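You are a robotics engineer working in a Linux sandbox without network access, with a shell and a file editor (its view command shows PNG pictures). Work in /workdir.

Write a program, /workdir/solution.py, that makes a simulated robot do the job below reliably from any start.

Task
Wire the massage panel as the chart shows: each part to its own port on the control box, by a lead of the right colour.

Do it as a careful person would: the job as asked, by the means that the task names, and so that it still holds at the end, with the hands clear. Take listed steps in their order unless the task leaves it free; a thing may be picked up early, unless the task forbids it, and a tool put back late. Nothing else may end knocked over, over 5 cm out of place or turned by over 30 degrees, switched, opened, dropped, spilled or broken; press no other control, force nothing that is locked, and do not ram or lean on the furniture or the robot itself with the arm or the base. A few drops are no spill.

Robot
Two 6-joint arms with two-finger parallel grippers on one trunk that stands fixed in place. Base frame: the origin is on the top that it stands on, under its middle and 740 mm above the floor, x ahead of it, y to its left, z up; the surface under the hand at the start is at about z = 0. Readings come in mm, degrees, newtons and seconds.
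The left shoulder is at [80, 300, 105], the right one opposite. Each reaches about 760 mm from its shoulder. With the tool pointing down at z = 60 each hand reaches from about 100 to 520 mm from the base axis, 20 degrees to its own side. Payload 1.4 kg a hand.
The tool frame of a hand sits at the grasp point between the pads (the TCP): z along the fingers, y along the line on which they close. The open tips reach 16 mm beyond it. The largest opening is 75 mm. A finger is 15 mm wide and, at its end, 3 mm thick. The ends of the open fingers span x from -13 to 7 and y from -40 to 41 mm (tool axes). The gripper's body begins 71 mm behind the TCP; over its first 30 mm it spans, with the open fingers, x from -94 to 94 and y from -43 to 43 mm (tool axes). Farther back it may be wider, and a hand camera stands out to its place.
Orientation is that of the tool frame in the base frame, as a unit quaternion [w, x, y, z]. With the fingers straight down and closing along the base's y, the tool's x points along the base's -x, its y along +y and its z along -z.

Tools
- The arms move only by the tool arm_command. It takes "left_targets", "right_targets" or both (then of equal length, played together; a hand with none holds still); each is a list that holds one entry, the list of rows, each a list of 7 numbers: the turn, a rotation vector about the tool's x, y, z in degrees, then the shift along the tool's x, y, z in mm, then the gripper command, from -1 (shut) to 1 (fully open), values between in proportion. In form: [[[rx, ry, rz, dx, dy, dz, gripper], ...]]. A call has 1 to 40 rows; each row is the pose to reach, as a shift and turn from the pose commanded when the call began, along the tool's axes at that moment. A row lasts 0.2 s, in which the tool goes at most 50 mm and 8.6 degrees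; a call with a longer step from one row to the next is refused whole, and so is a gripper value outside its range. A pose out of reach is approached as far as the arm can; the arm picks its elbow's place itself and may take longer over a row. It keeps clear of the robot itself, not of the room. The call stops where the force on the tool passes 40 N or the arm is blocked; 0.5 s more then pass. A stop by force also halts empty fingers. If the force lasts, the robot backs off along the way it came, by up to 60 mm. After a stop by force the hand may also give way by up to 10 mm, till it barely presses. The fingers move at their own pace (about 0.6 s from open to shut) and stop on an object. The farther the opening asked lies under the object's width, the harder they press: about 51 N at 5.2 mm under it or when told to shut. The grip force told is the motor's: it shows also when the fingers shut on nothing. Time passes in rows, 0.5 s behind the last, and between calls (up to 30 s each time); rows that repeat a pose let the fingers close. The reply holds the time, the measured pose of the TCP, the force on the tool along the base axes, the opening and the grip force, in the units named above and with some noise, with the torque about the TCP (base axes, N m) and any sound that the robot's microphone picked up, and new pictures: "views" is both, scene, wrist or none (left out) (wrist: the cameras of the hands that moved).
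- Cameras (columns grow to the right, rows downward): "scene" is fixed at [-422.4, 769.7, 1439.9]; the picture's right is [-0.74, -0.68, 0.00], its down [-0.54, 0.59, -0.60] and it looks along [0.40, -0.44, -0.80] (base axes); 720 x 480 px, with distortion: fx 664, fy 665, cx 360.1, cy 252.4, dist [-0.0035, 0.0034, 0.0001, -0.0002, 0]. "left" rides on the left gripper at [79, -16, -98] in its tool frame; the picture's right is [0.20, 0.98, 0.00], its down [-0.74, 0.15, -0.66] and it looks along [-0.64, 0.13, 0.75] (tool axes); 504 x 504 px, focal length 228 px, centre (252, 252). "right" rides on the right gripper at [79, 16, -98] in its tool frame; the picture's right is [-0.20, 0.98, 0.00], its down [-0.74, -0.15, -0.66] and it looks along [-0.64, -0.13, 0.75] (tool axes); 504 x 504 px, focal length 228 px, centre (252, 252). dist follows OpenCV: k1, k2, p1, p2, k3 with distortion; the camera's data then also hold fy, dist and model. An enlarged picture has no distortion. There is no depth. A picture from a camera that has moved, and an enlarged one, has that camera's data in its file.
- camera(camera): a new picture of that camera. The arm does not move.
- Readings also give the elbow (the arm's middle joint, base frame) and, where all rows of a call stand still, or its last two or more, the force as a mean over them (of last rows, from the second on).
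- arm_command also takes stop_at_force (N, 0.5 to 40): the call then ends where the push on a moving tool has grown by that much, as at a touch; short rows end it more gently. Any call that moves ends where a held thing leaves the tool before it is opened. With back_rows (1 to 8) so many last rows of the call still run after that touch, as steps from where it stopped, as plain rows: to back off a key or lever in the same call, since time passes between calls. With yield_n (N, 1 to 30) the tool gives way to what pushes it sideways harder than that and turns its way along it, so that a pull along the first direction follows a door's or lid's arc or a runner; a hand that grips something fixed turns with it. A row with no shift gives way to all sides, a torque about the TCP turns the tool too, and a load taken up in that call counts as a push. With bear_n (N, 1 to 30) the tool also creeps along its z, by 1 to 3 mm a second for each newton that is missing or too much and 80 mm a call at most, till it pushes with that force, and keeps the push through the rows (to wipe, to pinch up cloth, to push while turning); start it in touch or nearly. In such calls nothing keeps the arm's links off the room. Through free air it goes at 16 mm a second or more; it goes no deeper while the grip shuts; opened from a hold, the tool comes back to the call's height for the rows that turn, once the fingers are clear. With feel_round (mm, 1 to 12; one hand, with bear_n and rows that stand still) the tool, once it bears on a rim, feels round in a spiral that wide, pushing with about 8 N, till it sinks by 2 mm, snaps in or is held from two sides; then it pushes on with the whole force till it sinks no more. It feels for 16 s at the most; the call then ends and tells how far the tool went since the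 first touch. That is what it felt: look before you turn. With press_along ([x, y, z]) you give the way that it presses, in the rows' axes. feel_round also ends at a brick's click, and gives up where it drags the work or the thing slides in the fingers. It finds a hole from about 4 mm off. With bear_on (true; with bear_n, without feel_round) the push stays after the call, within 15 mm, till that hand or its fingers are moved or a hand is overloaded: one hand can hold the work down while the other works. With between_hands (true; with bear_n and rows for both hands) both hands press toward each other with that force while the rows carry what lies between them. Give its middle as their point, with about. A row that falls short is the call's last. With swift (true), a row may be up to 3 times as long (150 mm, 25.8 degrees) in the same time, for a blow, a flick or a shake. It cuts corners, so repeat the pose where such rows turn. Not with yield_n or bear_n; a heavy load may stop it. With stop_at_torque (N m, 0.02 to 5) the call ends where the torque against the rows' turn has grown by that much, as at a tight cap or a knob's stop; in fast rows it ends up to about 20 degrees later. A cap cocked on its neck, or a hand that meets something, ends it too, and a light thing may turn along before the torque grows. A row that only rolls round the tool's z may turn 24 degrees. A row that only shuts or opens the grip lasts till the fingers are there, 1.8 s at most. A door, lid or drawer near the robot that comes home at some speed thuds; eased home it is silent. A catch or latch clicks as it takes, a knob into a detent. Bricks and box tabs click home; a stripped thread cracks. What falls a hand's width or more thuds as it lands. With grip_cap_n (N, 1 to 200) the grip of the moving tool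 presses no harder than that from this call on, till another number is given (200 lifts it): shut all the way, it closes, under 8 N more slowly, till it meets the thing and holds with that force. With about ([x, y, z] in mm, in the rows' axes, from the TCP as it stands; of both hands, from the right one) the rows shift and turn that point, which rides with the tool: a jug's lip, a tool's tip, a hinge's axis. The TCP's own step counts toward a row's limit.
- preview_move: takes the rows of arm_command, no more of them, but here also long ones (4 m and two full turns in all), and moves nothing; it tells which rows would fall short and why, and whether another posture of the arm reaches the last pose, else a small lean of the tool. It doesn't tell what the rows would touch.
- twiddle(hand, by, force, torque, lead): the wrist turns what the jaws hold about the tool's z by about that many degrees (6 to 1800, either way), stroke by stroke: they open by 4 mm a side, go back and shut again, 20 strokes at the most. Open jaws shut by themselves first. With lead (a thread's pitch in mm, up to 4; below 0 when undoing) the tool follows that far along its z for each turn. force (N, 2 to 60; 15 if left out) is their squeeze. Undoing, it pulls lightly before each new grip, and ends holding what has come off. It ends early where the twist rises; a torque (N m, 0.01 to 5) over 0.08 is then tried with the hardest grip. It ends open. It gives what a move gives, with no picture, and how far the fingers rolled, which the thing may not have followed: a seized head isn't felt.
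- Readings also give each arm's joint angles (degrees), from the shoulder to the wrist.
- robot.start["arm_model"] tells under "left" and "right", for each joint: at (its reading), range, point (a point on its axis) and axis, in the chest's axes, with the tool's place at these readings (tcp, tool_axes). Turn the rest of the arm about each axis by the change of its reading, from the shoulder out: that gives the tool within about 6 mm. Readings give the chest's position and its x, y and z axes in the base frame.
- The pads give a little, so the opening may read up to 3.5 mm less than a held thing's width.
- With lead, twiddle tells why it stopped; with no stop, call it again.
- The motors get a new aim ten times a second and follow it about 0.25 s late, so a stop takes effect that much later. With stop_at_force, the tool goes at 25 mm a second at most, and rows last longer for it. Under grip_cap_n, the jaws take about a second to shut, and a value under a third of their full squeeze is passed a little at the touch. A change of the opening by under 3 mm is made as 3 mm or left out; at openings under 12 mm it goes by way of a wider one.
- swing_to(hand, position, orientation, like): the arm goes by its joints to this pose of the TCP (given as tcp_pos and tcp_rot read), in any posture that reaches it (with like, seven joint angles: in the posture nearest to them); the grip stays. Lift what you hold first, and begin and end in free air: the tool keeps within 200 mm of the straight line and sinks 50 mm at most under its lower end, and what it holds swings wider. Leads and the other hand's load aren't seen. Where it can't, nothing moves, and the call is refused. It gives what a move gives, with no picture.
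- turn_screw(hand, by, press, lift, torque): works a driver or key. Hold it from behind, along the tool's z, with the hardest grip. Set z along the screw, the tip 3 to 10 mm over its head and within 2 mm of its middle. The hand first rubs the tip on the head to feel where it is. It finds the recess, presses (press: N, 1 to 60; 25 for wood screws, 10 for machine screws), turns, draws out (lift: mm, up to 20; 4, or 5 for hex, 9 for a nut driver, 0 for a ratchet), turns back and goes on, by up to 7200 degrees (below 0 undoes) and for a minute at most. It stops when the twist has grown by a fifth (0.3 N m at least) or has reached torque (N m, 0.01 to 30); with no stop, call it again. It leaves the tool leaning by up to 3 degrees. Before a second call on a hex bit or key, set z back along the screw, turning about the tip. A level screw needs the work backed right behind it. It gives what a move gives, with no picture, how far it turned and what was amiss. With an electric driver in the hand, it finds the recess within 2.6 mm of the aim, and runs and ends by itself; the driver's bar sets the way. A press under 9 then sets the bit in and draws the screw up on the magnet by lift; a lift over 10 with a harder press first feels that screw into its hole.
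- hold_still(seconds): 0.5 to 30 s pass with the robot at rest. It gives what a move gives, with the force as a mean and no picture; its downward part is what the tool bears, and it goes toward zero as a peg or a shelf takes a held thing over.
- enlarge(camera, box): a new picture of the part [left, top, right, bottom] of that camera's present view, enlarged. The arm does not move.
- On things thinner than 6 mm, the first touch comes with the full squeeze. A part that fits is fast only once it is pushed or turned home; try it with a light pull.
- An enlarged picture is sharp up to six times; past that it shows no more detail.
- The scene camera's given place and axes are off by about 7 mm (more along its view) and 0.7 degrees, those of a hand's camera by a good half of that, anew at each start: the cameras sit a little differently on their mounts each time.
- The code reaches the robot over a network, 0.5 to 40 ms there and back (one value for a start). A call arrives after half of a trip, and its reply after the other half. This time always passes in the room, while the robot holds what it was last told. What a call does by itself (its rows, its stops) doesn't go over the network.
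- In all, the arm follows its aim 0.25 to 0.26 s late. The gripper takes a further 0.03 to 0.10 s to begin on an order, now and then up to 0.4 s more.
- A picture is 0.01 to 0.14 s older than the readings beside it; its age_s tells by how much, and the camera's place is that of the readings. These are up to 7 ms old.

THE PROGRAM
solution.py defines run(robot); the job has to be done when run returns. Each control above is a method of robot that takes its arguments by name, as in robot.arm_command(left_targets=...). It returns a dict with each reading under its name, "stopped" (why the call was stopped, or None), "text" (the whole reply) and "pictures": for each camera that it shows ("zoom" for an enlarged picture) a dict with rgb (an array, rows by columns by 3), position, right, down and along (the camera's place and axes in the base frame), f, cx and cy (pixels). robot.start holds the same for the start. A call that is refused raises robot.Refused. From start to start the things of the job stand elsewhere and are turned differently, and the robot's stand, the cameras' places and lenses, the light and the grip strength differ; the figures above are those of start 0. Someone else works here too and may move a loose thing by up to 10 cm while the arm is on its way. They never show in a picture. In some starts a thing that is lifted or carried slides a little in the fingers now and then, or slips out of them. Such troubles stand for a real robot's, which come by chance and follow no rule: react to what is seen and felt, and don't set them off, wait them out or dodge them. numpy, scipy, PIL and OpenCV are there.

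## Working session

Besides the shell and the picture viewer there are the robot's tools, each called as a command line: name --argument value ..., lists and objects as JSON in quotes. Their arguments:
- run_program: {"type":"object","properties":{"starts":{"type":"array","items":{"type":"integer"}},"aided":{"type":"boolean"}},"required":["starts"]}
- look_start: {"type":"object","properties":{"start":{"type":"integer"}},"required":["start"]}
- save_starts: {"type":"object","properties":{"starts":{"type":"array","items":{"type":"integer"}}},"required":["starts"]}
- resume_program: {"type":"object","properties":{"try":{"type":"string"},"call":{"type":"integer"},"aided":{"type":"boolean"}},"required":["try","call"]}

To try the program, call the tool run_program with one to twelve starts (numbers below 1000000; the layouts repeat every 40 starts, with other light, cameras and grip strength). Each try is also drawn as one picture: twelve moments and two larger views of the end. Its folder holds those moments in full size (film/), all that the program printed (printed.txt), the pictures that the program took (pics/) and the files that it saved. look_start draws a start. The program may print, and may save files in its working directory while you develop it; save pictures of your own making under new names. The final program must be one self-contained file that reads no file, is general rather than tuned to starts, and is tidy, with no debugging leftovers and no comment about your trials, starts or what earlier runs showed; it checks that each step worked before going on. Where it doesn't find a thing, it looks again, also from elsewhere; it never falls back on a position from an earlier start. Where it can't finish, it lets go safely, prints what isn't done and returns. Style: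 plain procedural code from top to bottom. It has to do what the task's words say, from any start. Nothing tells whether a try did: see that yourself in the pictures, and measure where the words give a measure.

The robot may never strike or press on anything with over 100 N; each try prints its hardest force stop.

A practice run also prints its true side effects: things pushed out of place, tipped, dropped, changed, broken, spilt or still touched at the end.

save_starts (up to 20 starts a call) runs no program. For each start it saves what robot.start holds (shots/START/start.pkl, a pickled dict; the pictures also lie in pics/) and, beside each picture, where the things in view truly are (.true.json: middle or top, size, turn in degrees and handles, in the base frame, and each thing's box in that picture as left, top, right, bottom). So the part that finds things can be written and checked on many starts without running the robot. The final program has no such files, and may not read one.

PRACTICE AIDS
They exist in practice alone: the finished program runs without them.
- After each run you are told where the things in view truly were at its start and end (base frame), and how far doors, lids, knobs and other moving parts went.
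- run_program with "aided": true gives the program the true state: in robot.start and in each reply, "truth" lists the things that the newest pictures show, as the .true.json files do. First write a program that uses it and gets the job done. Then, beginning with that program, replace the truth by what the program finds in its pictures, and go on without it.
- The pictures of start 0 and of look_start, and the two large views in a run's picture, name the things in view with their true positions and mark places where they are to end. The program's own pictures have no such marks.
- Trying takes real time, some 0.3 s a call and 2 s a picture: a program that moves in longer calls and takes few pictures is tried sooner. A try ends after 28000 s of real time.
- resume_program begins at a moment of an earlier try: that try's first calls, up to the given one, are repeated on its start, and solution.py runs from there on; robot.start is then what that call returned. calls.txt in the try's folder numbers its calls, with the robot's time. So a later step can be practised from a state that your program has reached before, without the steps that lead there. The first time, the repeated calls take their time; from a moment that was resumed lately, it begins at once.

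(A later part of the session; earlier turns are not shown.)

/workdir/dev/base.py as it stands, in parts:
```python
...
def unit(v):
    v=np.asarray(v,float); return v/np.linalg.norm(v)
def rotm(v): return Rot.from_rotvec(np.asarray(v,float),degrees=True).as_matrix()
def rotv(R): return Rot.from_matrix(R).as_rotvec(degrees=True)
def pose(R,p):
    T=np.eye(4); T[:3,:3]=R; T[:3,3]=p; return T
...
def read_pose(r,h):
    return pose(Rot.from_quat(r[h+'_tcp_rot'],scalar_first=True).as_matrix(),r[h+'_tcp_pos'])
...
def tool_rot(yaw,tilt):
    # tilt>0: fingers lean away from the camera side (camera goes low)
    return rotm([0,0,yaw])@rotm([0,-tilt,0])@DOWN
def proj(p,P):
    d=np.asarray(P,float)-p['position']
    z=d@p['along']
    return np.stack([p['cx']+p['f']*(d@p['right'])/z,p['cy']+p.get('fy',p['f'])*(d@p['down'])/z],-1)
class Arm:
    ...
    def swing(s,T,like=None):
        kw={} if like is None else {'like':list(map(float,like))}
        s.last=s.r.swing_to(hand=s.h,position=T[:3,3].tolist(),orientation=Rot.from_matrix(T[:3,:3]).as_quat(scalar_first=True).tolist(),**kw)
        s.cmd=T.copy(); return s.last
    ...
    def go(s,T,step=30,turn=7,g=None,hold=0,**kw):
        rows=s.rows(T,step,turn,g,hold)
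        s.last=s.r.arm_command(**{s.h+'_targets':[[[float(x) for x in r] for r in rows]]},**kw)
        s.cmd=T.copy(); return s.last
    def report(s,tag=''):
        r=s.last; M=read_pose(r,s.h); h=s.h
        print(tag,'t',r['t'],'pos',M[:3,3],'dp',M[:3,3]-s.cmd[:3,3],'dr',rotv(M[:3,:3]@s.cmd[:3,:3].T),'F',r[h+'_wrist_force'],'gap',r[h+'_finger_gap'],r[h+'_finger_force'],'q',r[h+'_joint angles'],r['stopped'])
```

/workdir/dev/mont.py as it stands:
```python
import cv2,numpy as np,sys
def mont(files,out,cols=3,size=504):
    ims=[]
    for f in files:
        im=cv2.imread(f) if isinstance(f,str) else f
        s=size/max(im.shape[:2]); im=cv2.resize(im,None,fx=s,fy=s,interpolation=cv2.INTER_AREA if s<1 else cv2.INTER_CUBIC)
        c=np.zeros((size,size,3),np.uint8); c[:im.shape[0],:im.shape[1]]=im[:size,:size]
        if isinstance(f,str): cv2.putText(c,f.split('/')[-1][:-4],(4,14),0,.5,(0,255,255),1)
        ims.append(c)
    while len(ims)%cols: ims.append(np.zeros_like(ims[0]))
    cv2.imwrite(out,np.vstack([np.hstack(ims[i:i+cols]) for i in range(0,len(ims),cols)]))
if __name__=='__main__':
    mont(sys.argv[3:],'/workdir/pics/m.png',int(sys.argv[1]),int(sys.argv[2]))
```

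View /workdir/pics/m.png

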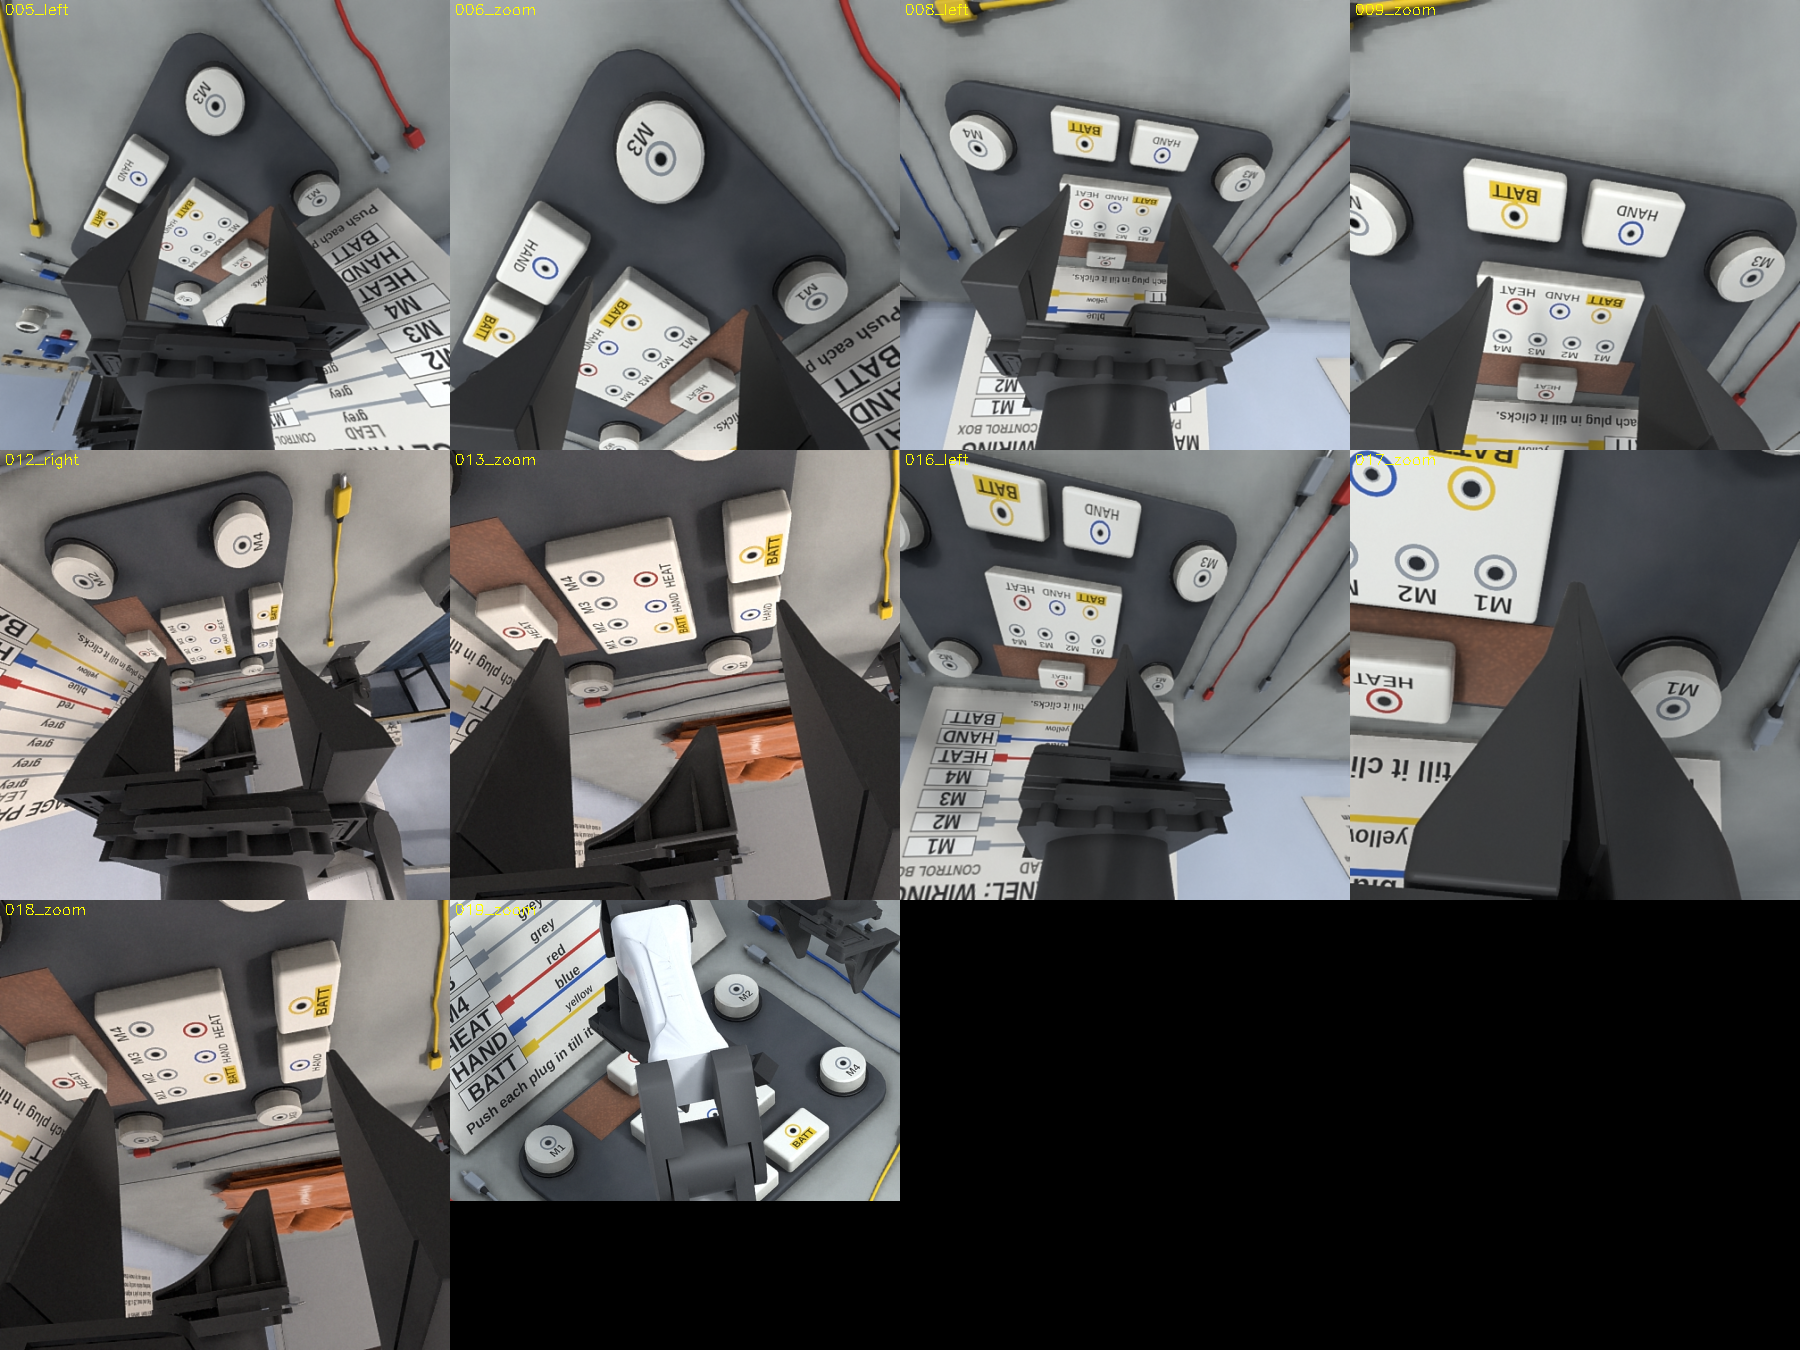

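```bash
cd /workdir/dev && cat > e2.py <<'E'
def run(robot):
    L=Arm(robot,'left'); R=Arm(robot,'right')
    log=[]
    sc=robot.start['pictures']['scene']
    def shot(a,cam,box=None,tag=''):
        r=robot.camera(camera=cam) if box is None else robot.enlarge(camera=cam,box=[int(b) for b in box])
        p=list(r['pictures'].values())[0]
        log.append((tag,cam,p,{k:v for k,v in a.last.items() if k not in('pictures',)}))
    P=np.array([330,20,200.])
    v=unit(sc['position']-P)
    z=unit(np.array([0.3,-1,0])-v*(v@np.array([0.3,-1,0])))
    for tag,g in (('y',-.7),('y-',-.7),('x',-.7),('x',1)):
        if tag=='y': Rm=np.stack([np.cross(v,z),v,z],1)
        elif tag=='y-': Rm=np.stack([np.cross(-v,z),-v,z],1)
        else: Rm=np.stack([-v,np.cross(z,-v),z],1)
        try: L.swing(pose(Rm,P))
        except robot.Refused as e: print(tag,e); continue
        L.go(L.cmd,g=g); L.report(tag)
        u,w=proj(sc,P-z*70)
        shot(L,'scene',[u-90,w-75,u+90,w+75],tag)
        u,w=proj(sc,P-z*20)
        shot(L,'scene',[u-60,w-40,u+60,w+40],tag)
    L.swing(pose(tool_rot(0,0),(330,250,150)))
    L.go(L.cmd,g=-1)
    for pos,yaw,tilt in (((400,33,150),0,0),((400,100,130),-90,0),((380,-30,130),-100,10),((420,33,130),-45,0),((330,33,170),0,20)):
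        try: L.swing(pose(tool_rot(yaw,tilt),pos))
        except robot.Refused as e: print(pos,e); continue
        L.report('pan')
        shot(L,'left',None,'pan'); shot(L,'left',[110,0,394,284],'pan')
    u,w=proj(sc,(385,33,30))
    L.swing(pose(tool_rot(0,0),(330,300,150)))
    shot(L,'scene',[u-105,w-70,u+105,w+70],'top')
    pickle.dump(log,open('log.pkl','wb'))
E
cat base.py e2.py > ../solution.py
```

```text
(no output)
```

run_program --starts '[5]' --aided true

```text
start 5: the program ran to its end; ended at 14 s after 26 calls; force stops 0; side effects: none; picture: runs/006_start5/film.png
truly, at the start (base frame, mm): grey lead middle [356.0, 253.0, 3.0]; grey plug middle [212.0, 253.0, 6.0], turned -90.0 degrees; grey plug middle [500.0, 253.0, 6.0], turned -90.0 degrees; grey lead middle [356.0, -187.0, 3.0]; grey plug middle [212.0, -187.0, 6.0], turned -90.0 degrees; grey plug middle [500.0, -187.0, 6.0], turned -90.0 degrees; grey lead middle [356.0, 336.0, 4.0]; grey plug middle [214.0, 352.0, 6.0], turned -98.0 degrees; grey plug middle [500.0, 329.0, 6.0], turned -88.0 degrees; grey lead middle [310.0, -285.0, 3.0]; grey plug middle [166.0, -294.0, 6.0], turned -86.0 degrees; grey plug middle [453.0, -276.0, 6.0], turned -85.0 degrees; red lead middle [323.0, 323.0, 3.0]; red plug middle [189.0, 271.0, 6.0], turned -73.0 degrees; red plug middle [457.0, 370.0, 6.0], turned -79.0 degrees; blue lead middle [406.0, -254.0, 3.0]
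truly, at the end (base frame, mm): grey lead middle [356.0, 253.0, 3.0]; grey plug middle [212.0, 253.0, 6.0], turned -90.0 degrees; grey plug middle [500.0, 253.0, 6.0], turned -90.0 degrees; grey lead middle [356.0, -187.0, 3.0]; grey plug middle [212.0, -187.0, 6.0], turned -90.0 degrees; grey plug middle [500.0, -187.0, 6.0], turned -90.0 degrees; grey lead middle [356.0, 336.0, 4.0]; grey plug middle [214.0, 352.0, 6.0], turned -98.0 degrees; grey plug middle [500.0, 329.0, 6.0], turned -88.0 degrees; grey lead middle [310.0, -285.0, 3.0]; grey plug middle [166.0, -294.0, 6.0], turned -86.0 degrees; grey plug middle [453.0, -276.0, 6.0], turned -85.0 degrees; red lead middle [323.0, 323.0, 3.0]; red plug middle [189.0, 271.0, 6.0], turned -73.0 degrees; red plug middle [457.0, 370.0, 6.0], turned -79.0 degrees; blue lead middle [406.0, -254.0, 3.0]
y it found no way there; nothing moved
y- t 2.8 pos [330.5  19.7 199.8] dp [ 0.5 -0.3 -0.2] dr [ 0.03 -0.12  0.04] F [-0.8, 0.7, 0.4] gap 11.2 0.1 q [22.1, 2.9, 0.0, 145.0, -65.0, 37.4, 75.9] None
x t 4.9 pos [329.6  19.8 199.8] dp [-0.4 -0.2 -0.2] dr [-0.12 -0.07  0.08] F [-0.1, -0.2, -1.0] gap 11.2 0.0 q [29.8, -12.8, 0.0, 151.0, -54.6, 45.2, -15.1] None
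x t 6.8 pos [330.4  20.3 200. ] dp [0.4 0.3 0. ] dr [-0.13 -0.18  0.19] F [-0.9, 0.2, 0.2] gap 74.9 0.1 q [29.7, -12.7, 0.0, 150.9, -54.6, 45.1, -15.1] None
(400, 33, 150) it found no way there; nothing moved
pan t 10.7 pos [400.8  99.9 130. ] dp [ 0.8 -0.1  0. ] dr [ 0.   -0.16  0.16] F [-2.3, 1.2, -0.4] gap 0.0 36.2 q [35.6, 35.0, 0.0, 57.6, 87.4, 90.0, -54.2] None
(380, -30, 130) it found no way there; nothing moved
(420, 33, 130) it found no way there; nothing moved
pan t 12.2 pos [329.5  32.9 169.6] dp [-0.5 -0.1 -0.4] dr [-0.05  0.19 -0.36] F [0.0, -1.0, 0.2] gap 0.0 36.2 q [46.4, 18.9, 0.0, 71.5, 75.6, 104.1, 44.4] None
```

```bash
cd /workdir/dev; cat > sil.py <<'E'
from base import *
log=pickle.load(open('../runs/006_start5/log.pkl','rb'))
ims=[]
for i in (0,2,4):
    tag,cam,p,r=log[i]
    T=read_pose(r,'left')
    s=0.33
    a=np.arange(-120,120,s); b=np.arange(-190,40,s)
    A,B=np.meshgrid(a,b)
    P=np.stack([A,0*A,B],-1) if tag[0]=='y' else np.stack([0*A,A,B],-1)
    uv=proj(p,P@T[:3,:3].T+T[:3,3]).astype('f4')
    im=cv2.remap(p['rgb'][:,:,::-1],uv[...,0],uv[...,1],cv2.INTER_CUBIC)
    im=(255*(im/255.)**0.6).astype('u1')
    for k in range(-120,121,20):
        x=int((k+120)/s); cv2.line(im,(x,0),(x,8 if k else 1000),(0,255,255),1); cv2.putText(im,str(k),(x-10,20),0,.35,(0,255,255))
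    for k in range(-180,41,20):
        y=int((k+190)/s); cv2.line(im,(0,y),(8 if k else 1000,y),(0,255,255),1); cv2.putText(im,str(k),(10,y+3),0,.35,(0,255,255))
    ims.append(im)
cv2.imwrite('../pics/m.png',np.hstack(ims))
E
python3 sil.py
```

```text
(no output)
```

View /workdir/pics/m.png

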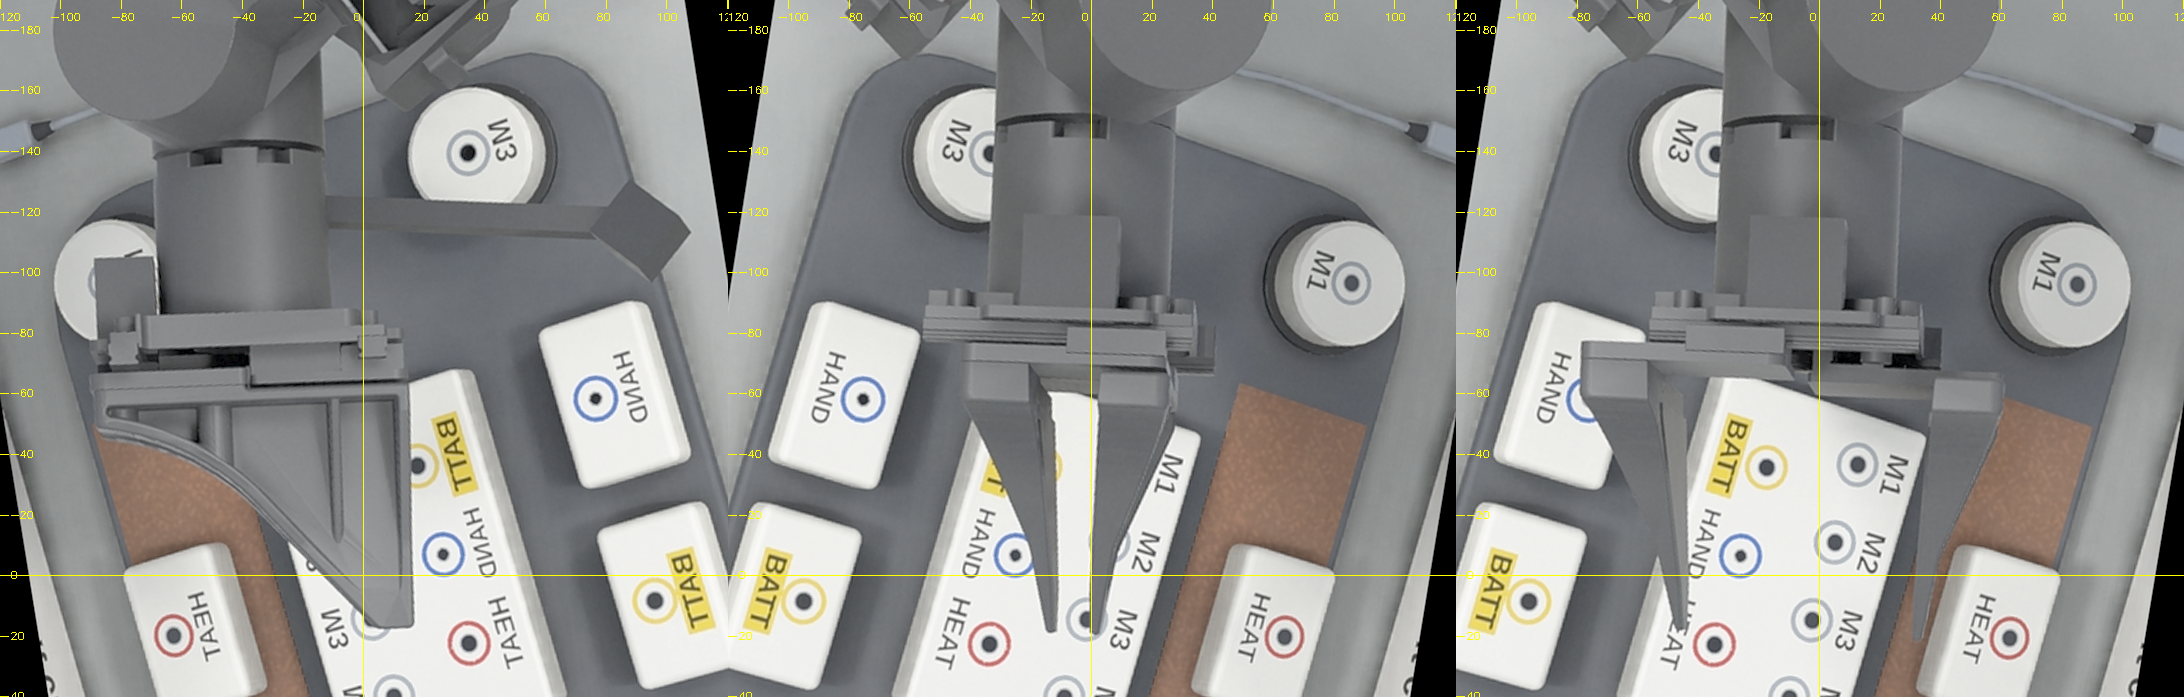

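```bash
cd /workdir/dev; cat > ba.py <<'E'
from base import *
from scipy.optimize import least_squares
names=['pM1','pM2','pM3','pM4','pHEAT','pHAND','pBATT','M1','M2','M3','M4','BATT','HAND','HEAT']
def warp(p,z,x0,x1,y0,y1,s):
    xs=np.arange(x1,x0,-s);ys=np.arange(y1,y0,-s)
    X,Y=np.meshgrid(xs,ys,indexing='ij')
    uv=proj(p,np.stack([X,Y,np.full_like(X,z)],-1)).astype('f4')
    return cv2.remap(p['rgb'][:,:,::-1],uv[...,0],uv[...,1],cv2.INTER_CUBIC)
logs=[l[2] for l in pickle.load(open('../runs/006_start5/log.pkl','rb')) if l[0] in('pan','top')]
logs+=[l[1] for l in pickle.load(open('../runs/005_start0/log.pkl','rb'))]
ims=[warp(p,40.,220.,540.,-190.,250.,.9) for p in logs]
from mont import mont
mont(ims,'../pics/m.png',4,480)
E
python3 ba.py
```

```text
(no output)
```

View /workdir/pics/m.png

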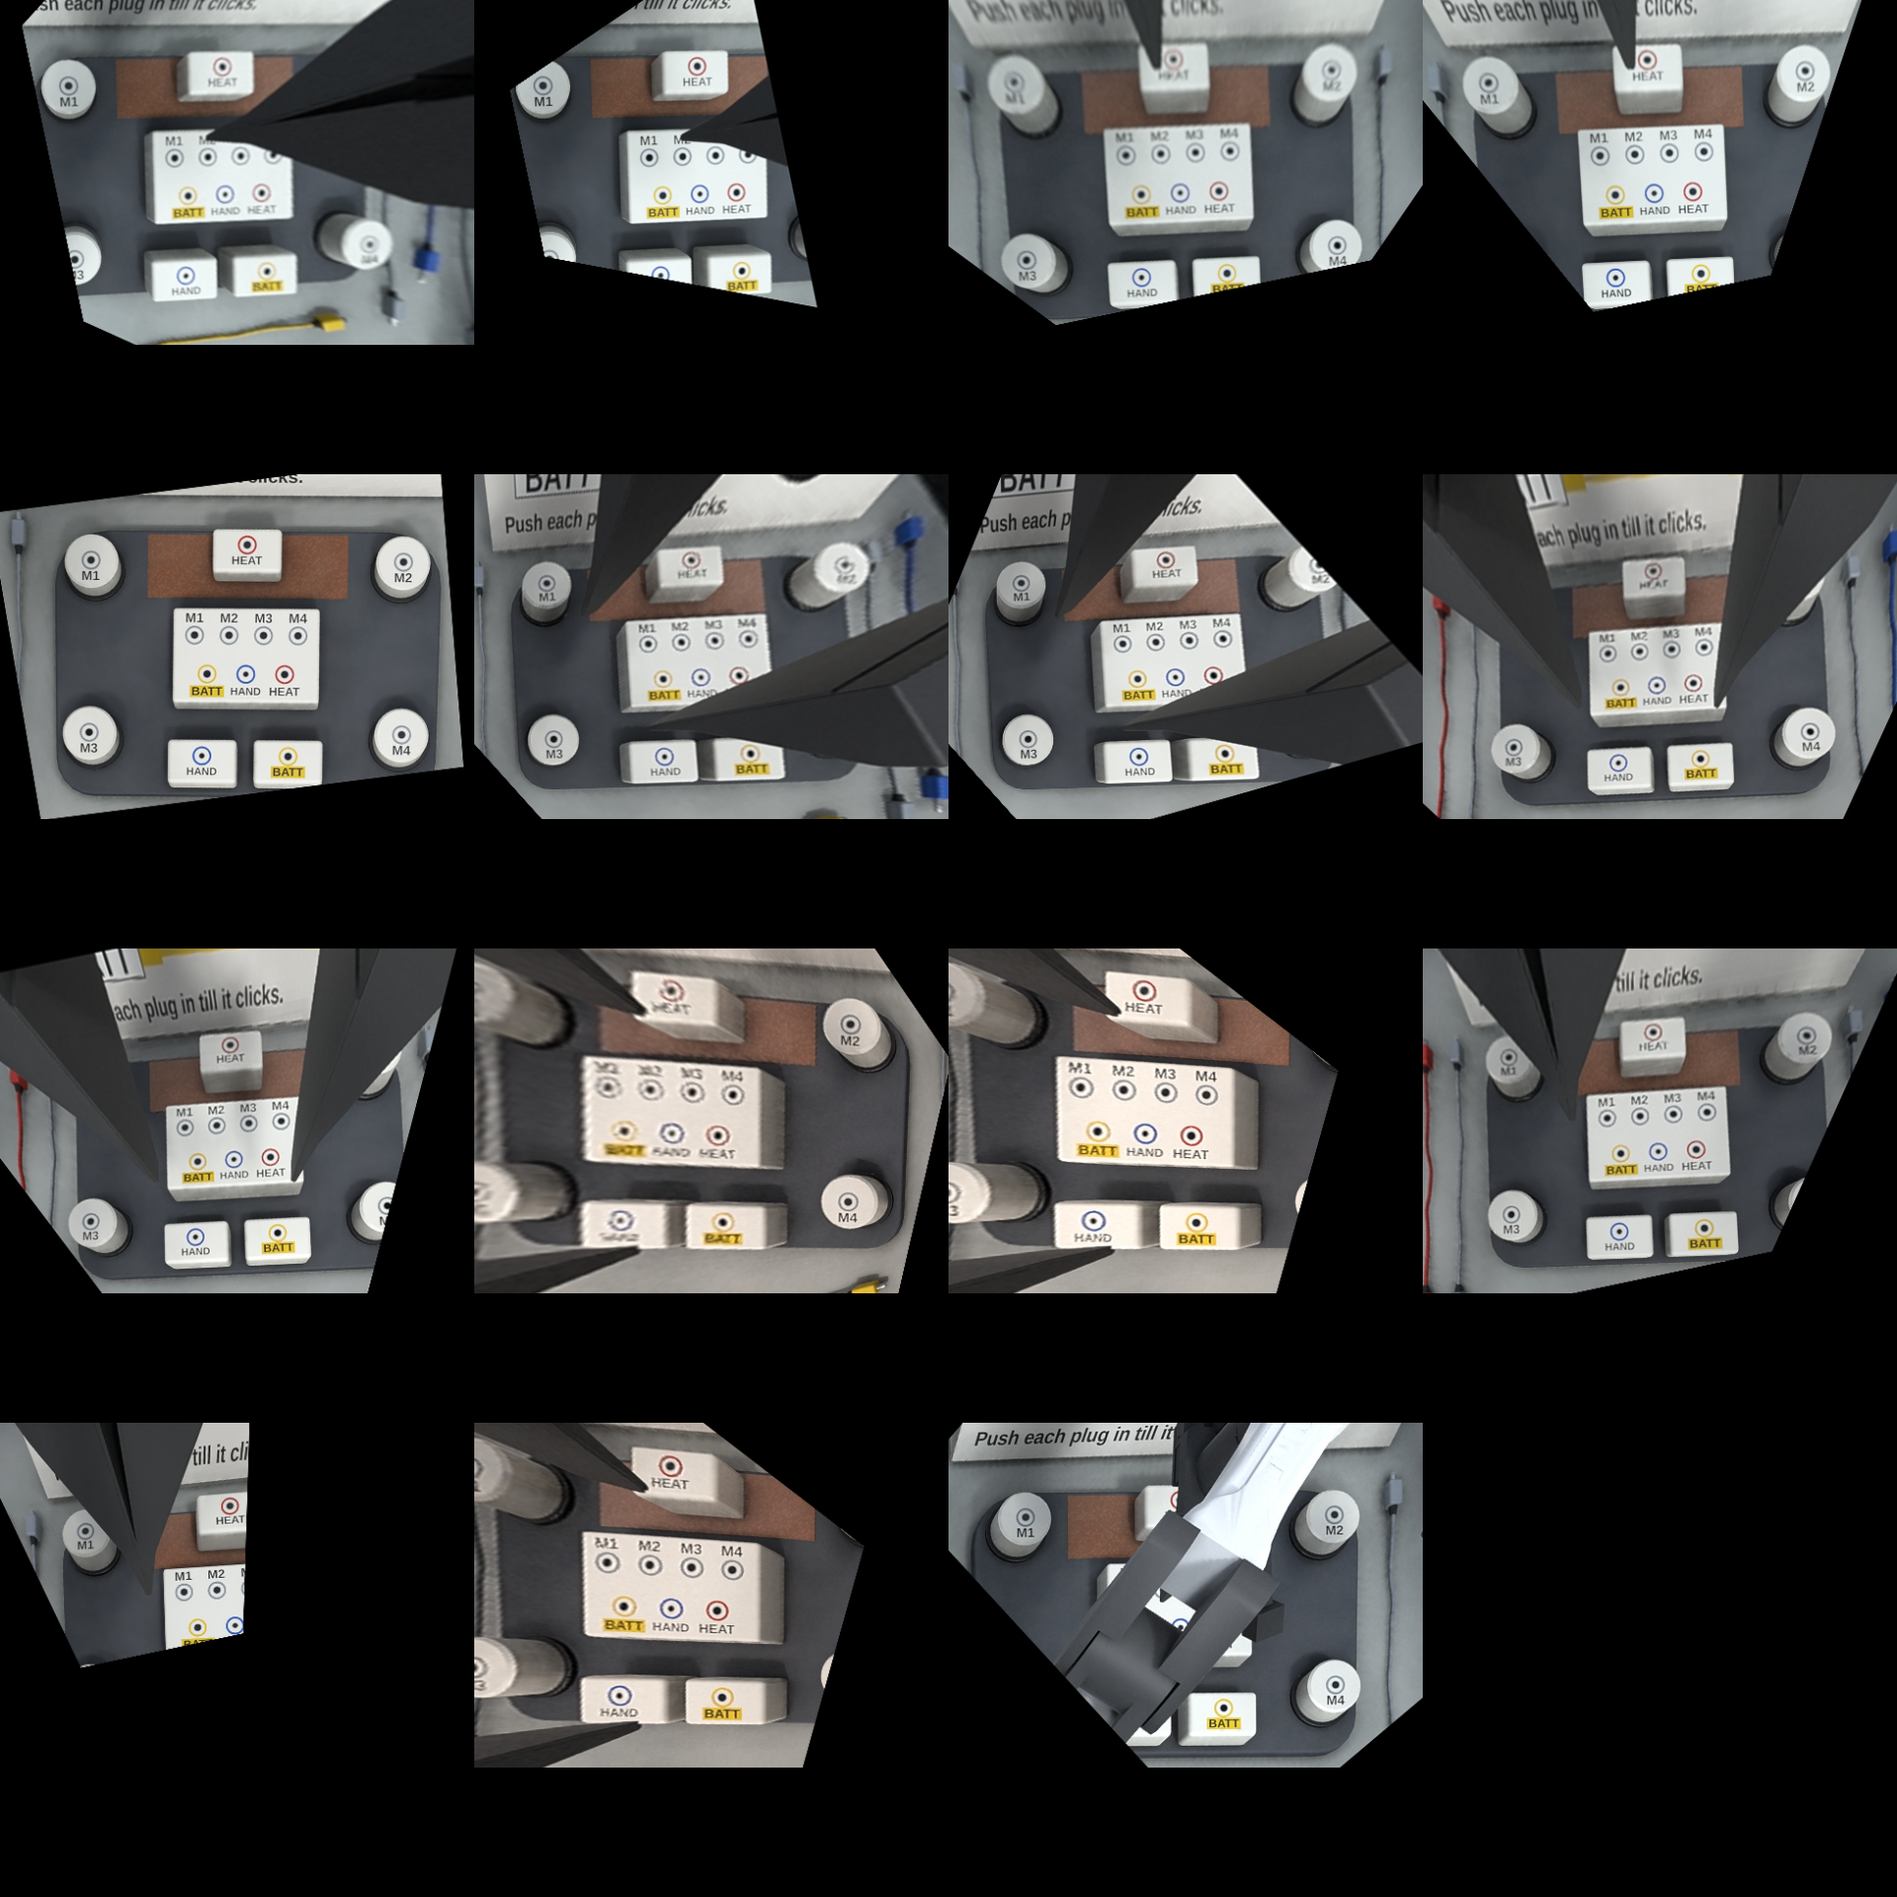

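```bash
cd /workdir/dev; cat > ba.py <<'E'
from base import *
from scipy.optimize import least_squares
names=['pM1','pM2','pM3','pM4','pHEAT','pHAND','pBATT','M1','M2','M3','M4','BATT','HAND','HEAT']
M=np.array([[80,145,32],[80,-145,32],[-80,145,32],[-80,-145,32],[95,0,32],[-101,40,32],[-101,-40,32],[12,48,36],[12,16,36],[12,-16,36],[12,-48,36],[-25,36,36],[-25,0,36],[-25,-36,36.]])
C=np.array([376,33,0.])
def warp(p,z,x0,x1,y0,y1,s):
    xs=np.arange(x0,x1,s);ys=np.arange(y0,y1,s)
    X,Y=np.meshgrid(xs,ys,indexing='ij')
    uv=proj(p,np.stack([X,Y,np.full_like(X,z)],-1)).astype('f4')
    return cv2.remap(p['rgb'],uv[...,0],uv[...,1],cv2.INTER_CUBIC)
def det(p):
    s=.5
    im=warp(p,34.,220.,540.,-190.,250.,s).astype('f4')
    g=im.min(2)
    r=np.hypot(*np.mgrid[-21:22,-21:22])*s
    t=cv2.GaussianBlur((1-(r<3)-.5*((r>6.5)&(r<8.5))).astype('f4'),(0,0),1.5)
    n=cv2.matchTemplate(g,t,cv2.TM_CCOEFF_NORMED)
    pk=np.argwhere((n==cv2.dilate(n,np.ones((15,15))))&(n>.6))
    out=[]
    g=im.max(2)
    for i,j in pk+21:
        c=np.array([i,j],float)
        for k in range(4):
            P=cv2.getRectSubPix(g,(43,43),(c[1],c[0]))
            w=np.median(P[(r>4.5)&(r<5.7)]); W=np.clip(.8*w-P,0,None)*(r<5)
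            if W.sum()<=0: break
            c+=(np.mgrid[-21:22,-21:22]*W).sum((1,2))/W.sum()
        if P[21,21]<.75*w: out.append([220+c[0]*s,-190+c[1]*s,34,2*np.sqrt(((P<(w+P[21,21])/2)&(r<5)).sum()*s*s/np.pi)])
    return np.array(out)
logs=[l[2] for l in pickle.load(open('../runs/006_start5/log.pkl','rb')) if l[0] in('pan','top')]
logs+=[l[1] for l in pickle.load(open('../runs/005_start0/log.pkl','rb'))]
obs=[]
for p in logs:
    D=det(p)
    if len(D)<5: continue
    best=None
    for d in D:
        for m in M+C:
            if np.linalg.norm(d[:2]-m[:2])>40: continue
            Q=(M+C)[:,:2]+(d-0)[:2]-m[:2]
            e=np.linalg.norm(Q[:,None]-D[None,:,:2],axis=2).min(1)
            sc=np.exp(-(e/8)**2).sum()
            if best is None or sc>best[0]: best=(sc,Q)
    Q=best[1]
    for th in (9,12,10):
        E=np.linalg.norm(Q[:,None]-D[None,:,:2],axis=2); ok=E.min(1)<th; j=E.argmin(1)
        H=np.linalg.lstsq(np.c_[M[ok,:2],np.ones(ok.sum())],D[j[ok],:2],rcond=None)[0]
        Q=np.c_[M[:,:2],np.ones(14)]@H
    obs.append((p,np.where(ok)[0],proj(p,D[j[ok],:3]))); print(len(D),ok.sum(),D[j[ok],3])
def cam(p,x):
    R=rotm(x[:3]); q=dict(p); q['position']=p['position']+x[3:]
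    U,_,V=np.linalg.svd(np.stack([p['right'],p['down'],p['along']]))
    for k,v in zip(('right','down','along'),U@V): q[k]=R@v
    return q
def model(a):
    return np.array([[a[0],a[1],a[2]],[a[0],-a[1],a[2]],[-a[0],a[1],a[2]],[-a[0],-a[1],a[2]],[a[3],0,a[4]],[a[5],a[6],a[7]],[a[5],-a[6],a[8]],[a[9],48,36],[a[9],16,36],[a[9],-16,36],[a[9],-48,36],[a[10],a[11],36],[a[10],0,36],[a[10],-a[11],36]])
def res(x,show=False):
    m=model(x[:12])+np.r_[x[12:15]]+C; r=[]
    for i,(p,k,uv) in enumerate(obs):
        c=x[15+6*i:21+6*i]; q=cam(p,c)
        e=(proj(q,m[k])-uv)
        if show: print(i,c,np.abs(e).max())
        r+=list(e.ravel()/.25)+list(c[:3]/2.)+list(c[3:]/6.)
    return np.array(r)
x=np.r_[80,145,32,95,32,-101,40,32,32,12,-25,36,0,0,0,np.zeros(6*len(obs))]
s=least_squares(res,x,loss='soft_l1'); res(s.x,True); print(s.x[:15])
E
python3 ba.py
```

```text
11 11 [7.11 5.17 5.61 4.18 5.32 6.36 5.97 5.26 6.08 3.95 5.2 ]
9 9 [7.16 6.65 6.08 6.6  6.48 6.31 6.65 4.41 6.15]
14 14 [5.86 5.47 6.65 6.53 5.29 4.62 6.77 5.94 5.81 5.89 5.89 6.48 4.3  6.56]
12 12 [6.63 6.48 6.48 4.69 6.77 6.79 6.79 6.77 6.77 6.79 4.69 6.79]
14 14 [6.79 6.79 6.72 6.84 6.79 4.75 6.77 6.79 6.79 6.77 6.79 6.75 4.72 6.75]
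12 12 [6.13 5.86 6.6  5.61 4.51 6.23 6.05 5.89 5.64 5.75 6.28 4.41]
12 12 [6.38 6.6  6.21 4.69 6.72 6.6  6.6  6.58 6.31 6.6  4.41 6.41]
12 12 [6.13 6.58 5.47 4.41 6.56 5.64 5.67 5.84 5.89 5.97 4.15 6.21]
11 11 [6.41 6.08 4.55 6.56 6.33 6.36 6.51 6.43 6.43 4.44 6.58]
5 1 [6.75]
13 13 [5.67 6.33 6.48 5.86 4.69 6.82 6.33 6.38 6.36 6.6  6.53 4.37 6.72]
5 5 [6.41 6.53 6.53 6.56 6.63]
0 [-2.17  0.99 -1.93  7.22  1.67 -5.45] 0.07242879563378324
1 [-2.09  1.12 -2.03  7.47  1.69 -5.47] 0.05177840844413595
2 [-0.65  1.39 -2.94  1.45  7.59 -0.59] 0.22450486158953709
3 [-0.62  1.41 -2.89  1.67  7.12 -0.28] 0.11310510968104381
4 [ 0.55  0.03  0.63  4.53 -1.52 -4.07] 0.06982684837993247
5 [ 1.74 -2.77 -2.01 -0.3  -1.2   6.7 ] 0.12763707560731063
6 [ 1.67 -2.78 -2.02 -0.34 -0.85  6.42] 0.11849040987061699
7 [ 1.96 -2.61 -2.05 -5.05 -1.89  1.07] 0.13117661026942073
8 [ 2.02 -2.6  -2.03 -5.08 -2.32  0.8 ] 0.057517456263326494
9 [-2.67  0.81  0.23 -1.08 -1.59 -2.72] 0.0064725205809850195
10 [ 2.43 -2.21 -1.89 -3.84 -1.7   2.29] 0.1400045187797332
11 [ 2.43 -2.17 -1.91 -3.85 -2.01  2.05] 0.0402381789455859
[  79.99  145.03   36.     95.03   35.84 -100.97   39.99   35.96   36.06   10.99  -25.03   35.99    7.54    0.76    0.3 ]
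```

```bash
cd /workdir/dev; cat > kin.py <<'E'
from scipy.optimize import least_squares
SIDE={'left':1,'right':-1}
SOCK={'pM1':(80,145),'pM2':(80,-145),'pM3':(-80,145),'pM4':(-80,-145),'pHEAT':(95,0),'pHAND':(-101,40),'pBATT':(-101,-40),
 'M1':(11,48),'M2':(11,16),'M3':(11,-16),'M4':(11,-48),'BATT':(-25,36),'HAND':(-25,0),'HEAT':(-25,-36)}
NAMES=list(SOCK); SM=np.array([list(v)+[36.] for v in SOCK.values()])
def rx(a):
    c,s=np.cos(np.radians(a)),np.sin(np.radians(a)); return np.array([[1,0,0],[0,c,-s],[0,s,c]])
def ry(a):
    c,s=np.cos(np.radians(a)),np.sin(np.radians(a)); return np.array([[c,0,s],[0,1,0],[-s,0,c]])
def rz(a):
    c,s=np.cos(np.radians(a)),np.sin(np.radians(a)); return np.array([[c,-s,0],[s,c,0],[0,0,1]])
UP,FORE,BEND,LINK,TOOL=264.0,252.3,13.77,74.0,np.array([44.,0,166.4])
def joints(r,h):
    a=r[h+'_joint angles']; s=SIDE[h]
    return np.array([-s*a[0],a[1],a[3],a[4],s*(a[5]-90),-s*a[6]])
def fk(q,h,full=False):
    R=rz(q[0]); p0=np.array([60.,300*SIDE[h],64.]); p1=p0+R@[20,0,41]
    p2=p1+R@ry(q[1])@[0,0,UP]; p3=p2+R@ry(q[1]+q[2]-BEND)@[0,0,FORE]
    R3=R@ry(q[1]+q[2]+q[3]); p4=p3+R3@[0,0,LINK]
    R5=R3@rx(-q[4])@rz(q[5])
    T=pose(R5,p4+R5@TOOL)
    if full: return T,[p0,p1,p2,p3,p4,p4],[np.array([0,0,1.]),R[:,1],R[:,1],R[:,1],-R3[:,0],R5[:,2]]
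    return T
def ik(T,h):
    W=T[:3,3]-T[:3,:3]@TOOL-[60,300*SIDE[h],105]
    q0=np.degrees(np.arctan2(W[1],W[0])); R=rz(-q0)@T[:3,:3]; z=R[:,2]
    pitch=np.degrees(np.arctan2(z[0],z[2]))%360; q4=np.degrees(np.arcsin(z[1]))
    Rr=rx(q4)@ry(-pitch)@R; q5=np.degrees(np.arctan2(Rr[1,0],Rr[0,0]))
    a=np.hypot(W[0],W[1])-20-LINK*np.sin(np.radians(pitch)); b=W[2]-LINK*np.cos(np.radians(pitch))
    c=(a*a+b*b-UP**2-FORE**2)/(2*UP*FORE)
    if abs(c)>1: return None
    e=np.arccos(c); q1=np.degrees(np.arctan2(a,b)-np.arctan2(FORE*np.sin(e),UP+FORE*np.cos(e)))
    q2=np.degrees(e)+BEND
    return np.array([q0,q1,q2,pitch-q1-q2,q4,q5])
QLO=np.array([-145,-88,25,-88,-88,-118.]); QHI=np.array([145,118,175,88,88,118.])
def margin(T,h):
    q=ik(T,h)
    return -99 if q is None else min((q-QLO).min(),(QHI-q).min())
def cam_pose(p):
    U,_,V=np.linalg.svd(np.stack([p['right'],p['down'],p['along']],1))
    return pose(U@V,p['position'])
def with_pose(p,C):
    q=dict(p); q['right'],q['down'],q['along'],q['position']=C[:3,0],C[:3,1],C[:3,2],C[:3,3]; return q
def warp(p,z,x0,x1,y0,y1,s):
    X,Y=np.meshgrid(np.arange(x0,x1,s),np.arange(y0,y1,s),indexing='ij')
    P=np.stack([X,Y,np.full_like(X,z)],-1)
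    uv=proj(p,P).astype('f4'); uv[(P-p['position'])@p['along']<1]=-9
    return cv2.remap(p['rgb'],uv[...,0],uv[...,1],cv2.INTER_CUBIC)
def det_sockets(p,C):
    s=.5; x0,y0=C[0]-150,C[1]-200
    im=warp(p,36.,x0,x0+300,y0,y0+400,s).astype('f4')
    r=np.hypot(*np.mgrid[-21:22,-21:22])*s
    t=cv2.GaussianBlur((1-(r<3)-.5*((r>6.5)&(r<8.5))).astype('f4'),(0,0),1.5)
    n=cv2.matchTemplate(im.min(2),t,cv2.TM_CCOEFF_NORMED)
    pk=np.argwhere((n==cv2.dilate(n,np.ones((15,15))))&(n>.6))
    out=[]; g=im.max(2)
    for i,j in pk+21:
        c=np.array([i,j],float)
        for k in range(4):
            P=cv2.getRectSubPix(g,(43,43),(c[1],c[0]))
            w=np.median(P[(r>4.5)&(r<5.7)]); W=np.clip(.8*w-P,0,None)*(r<5)
            if W.sum()<=0: break
            c+=(np.mgrid[-21:22,-21:22]*W).sum((1,2))/W.sum()
        if P[21,21]<.75*w: out.append([x0+c[0]*s,y0+c[1]*s,36])
    return np.array(out).reshape(-1,3)
def locate(p,C,far=35,sig=(3.,8.)):
    D=det_sockets(p,C); M=SM+C
    if len(D)<3: return None,0,0
    uv=proj(p,D); C0=cam_pose(p); best=None
    for d in D:
        for m in M:
            if np.linalg.norm(d-m)>far: continue
            Q=M+d-m
            E=np.linalg.norm(Q[:,None]-D[None],axis=2); sc=np.exp(-(E.min(1)/8)**2).sum()
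            if best is None or sc>best[0]: best=(sc,E)
    if best is None: return None,0,0
    E=best[1]; ok=E.min(1)<9; j=E.argmin(1); x=np.zeros(6)
    mk=lambda x: with_pose(p,pose(rotm(x[:3])@C0[:3,:3],C0[:3,3]+x[3:]))
    for th in (8,4,2.5):
        if ok.sum()<3: return None,0,0
        f=lambda x: np.r_[(proj(mk(x),M[ok])-uv[j[ok]]).ravel()/.2,x[:3]/sig[0],x[3:]/sig[1]]
        x=least_squares(f,x,loss='soft_l1').x
        E=np.linalg.norm(proj(mk(x),M)[:,None]-uv[None],axis=2); ok=E.min(1)<th; j=E.argmin(1)
    return cam_pose(mk(x)),ok.sum(),E.min(1)[ok].max() if ok.any() else 9
E
cat > t1.py <<'E'
exec(open('base.py').read()); exec(open('kin.py').read())
for f in ('../runs/006_start5/log.pkl','../runs/005_start0/log.pkl'):
  for l in pickle.load(open(f,'rb'))[::2]:
    r=l[-1]
    for h in SIDE:
        T=read_pose(r,h); q=joints(r,h); F=fk(q,h)
        if h=='left' or abs(q[0])>5: print(h,F[:3,3]-T[:3,3],rotv(F[:3,:3]@T[:3,:3].T),ik(T,h)-q)
E
python3 t1.py
```

```text
left [-0.27 -0.08 -0.  ] [ 0.09 -0.   -0.08] [ 0.02  0.1   0.04 -0.27  0.07 -0.13]
left [0.06 0.02 0.08] [-0.02  0.01  0.01] [-0.01 -0.01  0.01  0.01  0.    0.03]
left [-0.13 -0.33 -0.04] [-0.    0.11 -0.11] [ 0.02 -0.06  0.07 -0.05  0.08  0.09]
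left [-0.31  0.22 -0.27] [-0.    0.16  0.04] [-0.04 -0.04  0.01 -0.1   0.09 -0.  ]
left [-0.24 -0.16  0.23] [0.03 0.04 0.09] [ 0.04 -0.07  0.16 -0.17 -0.03  0.14]
left [ 0.27 -0.15 -0.21] [-0.03  0.03 -0.13] [ 0.03 -0.08  0.04  0.01  0.03 -0.1 ]
left [ 0.19 -0.24 -0.12] [ 0.01 -0.08  0.05] [ 0.04 -0.01 -0.01  0.08 -0.05  0.08]
left [ 0.02 -0.21  0.15] [-0.03 -0.09  0.06] [ 0.03  0.04 -0.01  0.05 -0.04  0.09]
left [-0.13 -0.4   0.28] [-0.02 -0.03 -0.  ] [ 0.06  0.    0.07 -0.03  0.    0.06]
right [ 0.23 -0.07 -0.03] [-0.02 -0.01 -0.02] [ 0.02 -0.03  0.03  0.    0.02  0.01]
left [ 0.03 -0.16 -0.15] [-0.08 -0.06 -0.13] [ 0.01  0.07 -0.12  0.15  0.04 -0.12]
right [ 0.29  0.03 -0.13] [-0.02  0.04 -0.  ] [ 0.02 -0.09  0.07 -0.03 -0.01  0.02]
left [-0.13 -0.4   0.28] [-0.02 -0.03 -0.  ] [ 0.06  0.    0.07 -0.03  0.    0.06]
right [ 0.23 -0.07 -0.03] [-0.02 -0.01 -0.02] [ 0.02 -0.03  0.03  0.    0.02  0.01]
```

```bash
cd /workdir/dev; cat > e3.py <<'E'
HANDPTS=np.array([[7,0,16],[-8,0,16],[-97,35,-48],[-97,-35,-48],[99,0,-113],[86,0,-97],[-100,0,-190],[0,0,-200.]])
def run(robot):
    log=[]; rng=np.random.default_rng(int(robot.start['left_tcp_pos'][2]*10))
    def shot(a,cam,box=None,tag=''):
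        r=robot.camera(camera=cam) if box is None else robot.enlarge(camera=cam,box=[int(b) for b in box])
        p=list(r['pictures'].values())[0]
        log.append((tag,cam,p,{k:v for k,v in a.last.items() if k not in('pictures',)},a.cmd.copy(),r.get('truth')))
    for h in ('left','right'):
        A=Arm(robot,h); s=SIDE[h]
        A.swing(pose(tool_rot(0,0),(400,s*300,130)))
        for g in (1,0,-.7,-1):
            A.go(A.cmd,g=g); shot(A,h,[126,126,378,378],'fing')
        n=0
        while n<26:
            pos=np.array([rng.uniform(230,490),s*rng.uniform(-60,230)+33,rng.uniform(80,150)])
            T=pose(tool_rot(-s*35+rng.uniform(-110,110),rng.uniform(-40,45)),pos)
            P=HANDPTS@T[:3,:3].T+pos
            if margin(T,h)<3 or P[:,2].min()<62 or (P[:,0]-.2*P[:,2]).max()>500: continue
            Cm=T@np.array([79,0,-98,1.]); al=T[:3,:3]@[-.64,0,.75]
            d=SM+[383,33,0]-Cm[:3]; d/=np.linalg.norm(d,axis=1)[:,None]
            if ((d@al>.75)&(d@T[:3,0]>-.6)).sum()<6: continue
            try:
                A.swing(pose(T[:3,:3],pos+[0,0,0]))if False else None
                mid=pose(Rot.from_matrix([A.cmd[:3,:3],T[:3,:3]]).mean().as_matrix(),(A.cmd[:3,3]+pos)/2+[0,0,0])
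                U=T.copy(); U[2,3]+=35
                if margin(U,h)<1: continue
                A.swing(U)
            except robot.Refused as e: print(e); continue
            A.go(T); n+=1
            shot(A,h,None,'cal')
            A.go(U)
        A.swing(pose(tool_rot(0,0),(330,s*300,150)))
    A=Arm(robot,'left'); A.g=1
    for pos,yaw in (((290,100,90),0),((270,-100,90),-70)):
        try: A.swing(pose(tool_rot(yaw,0),pos)); shot(A,'left',None,'look')
        except robot.Refused as e: print(e)
    A.swing(pose(tool_rot(0,0),(330,300,150)))
    pickle.dump(log,open('log.pkl','wb'))
E
cat base.py kin.py e3.py > ../solution.py
```

```text
(no output)
```

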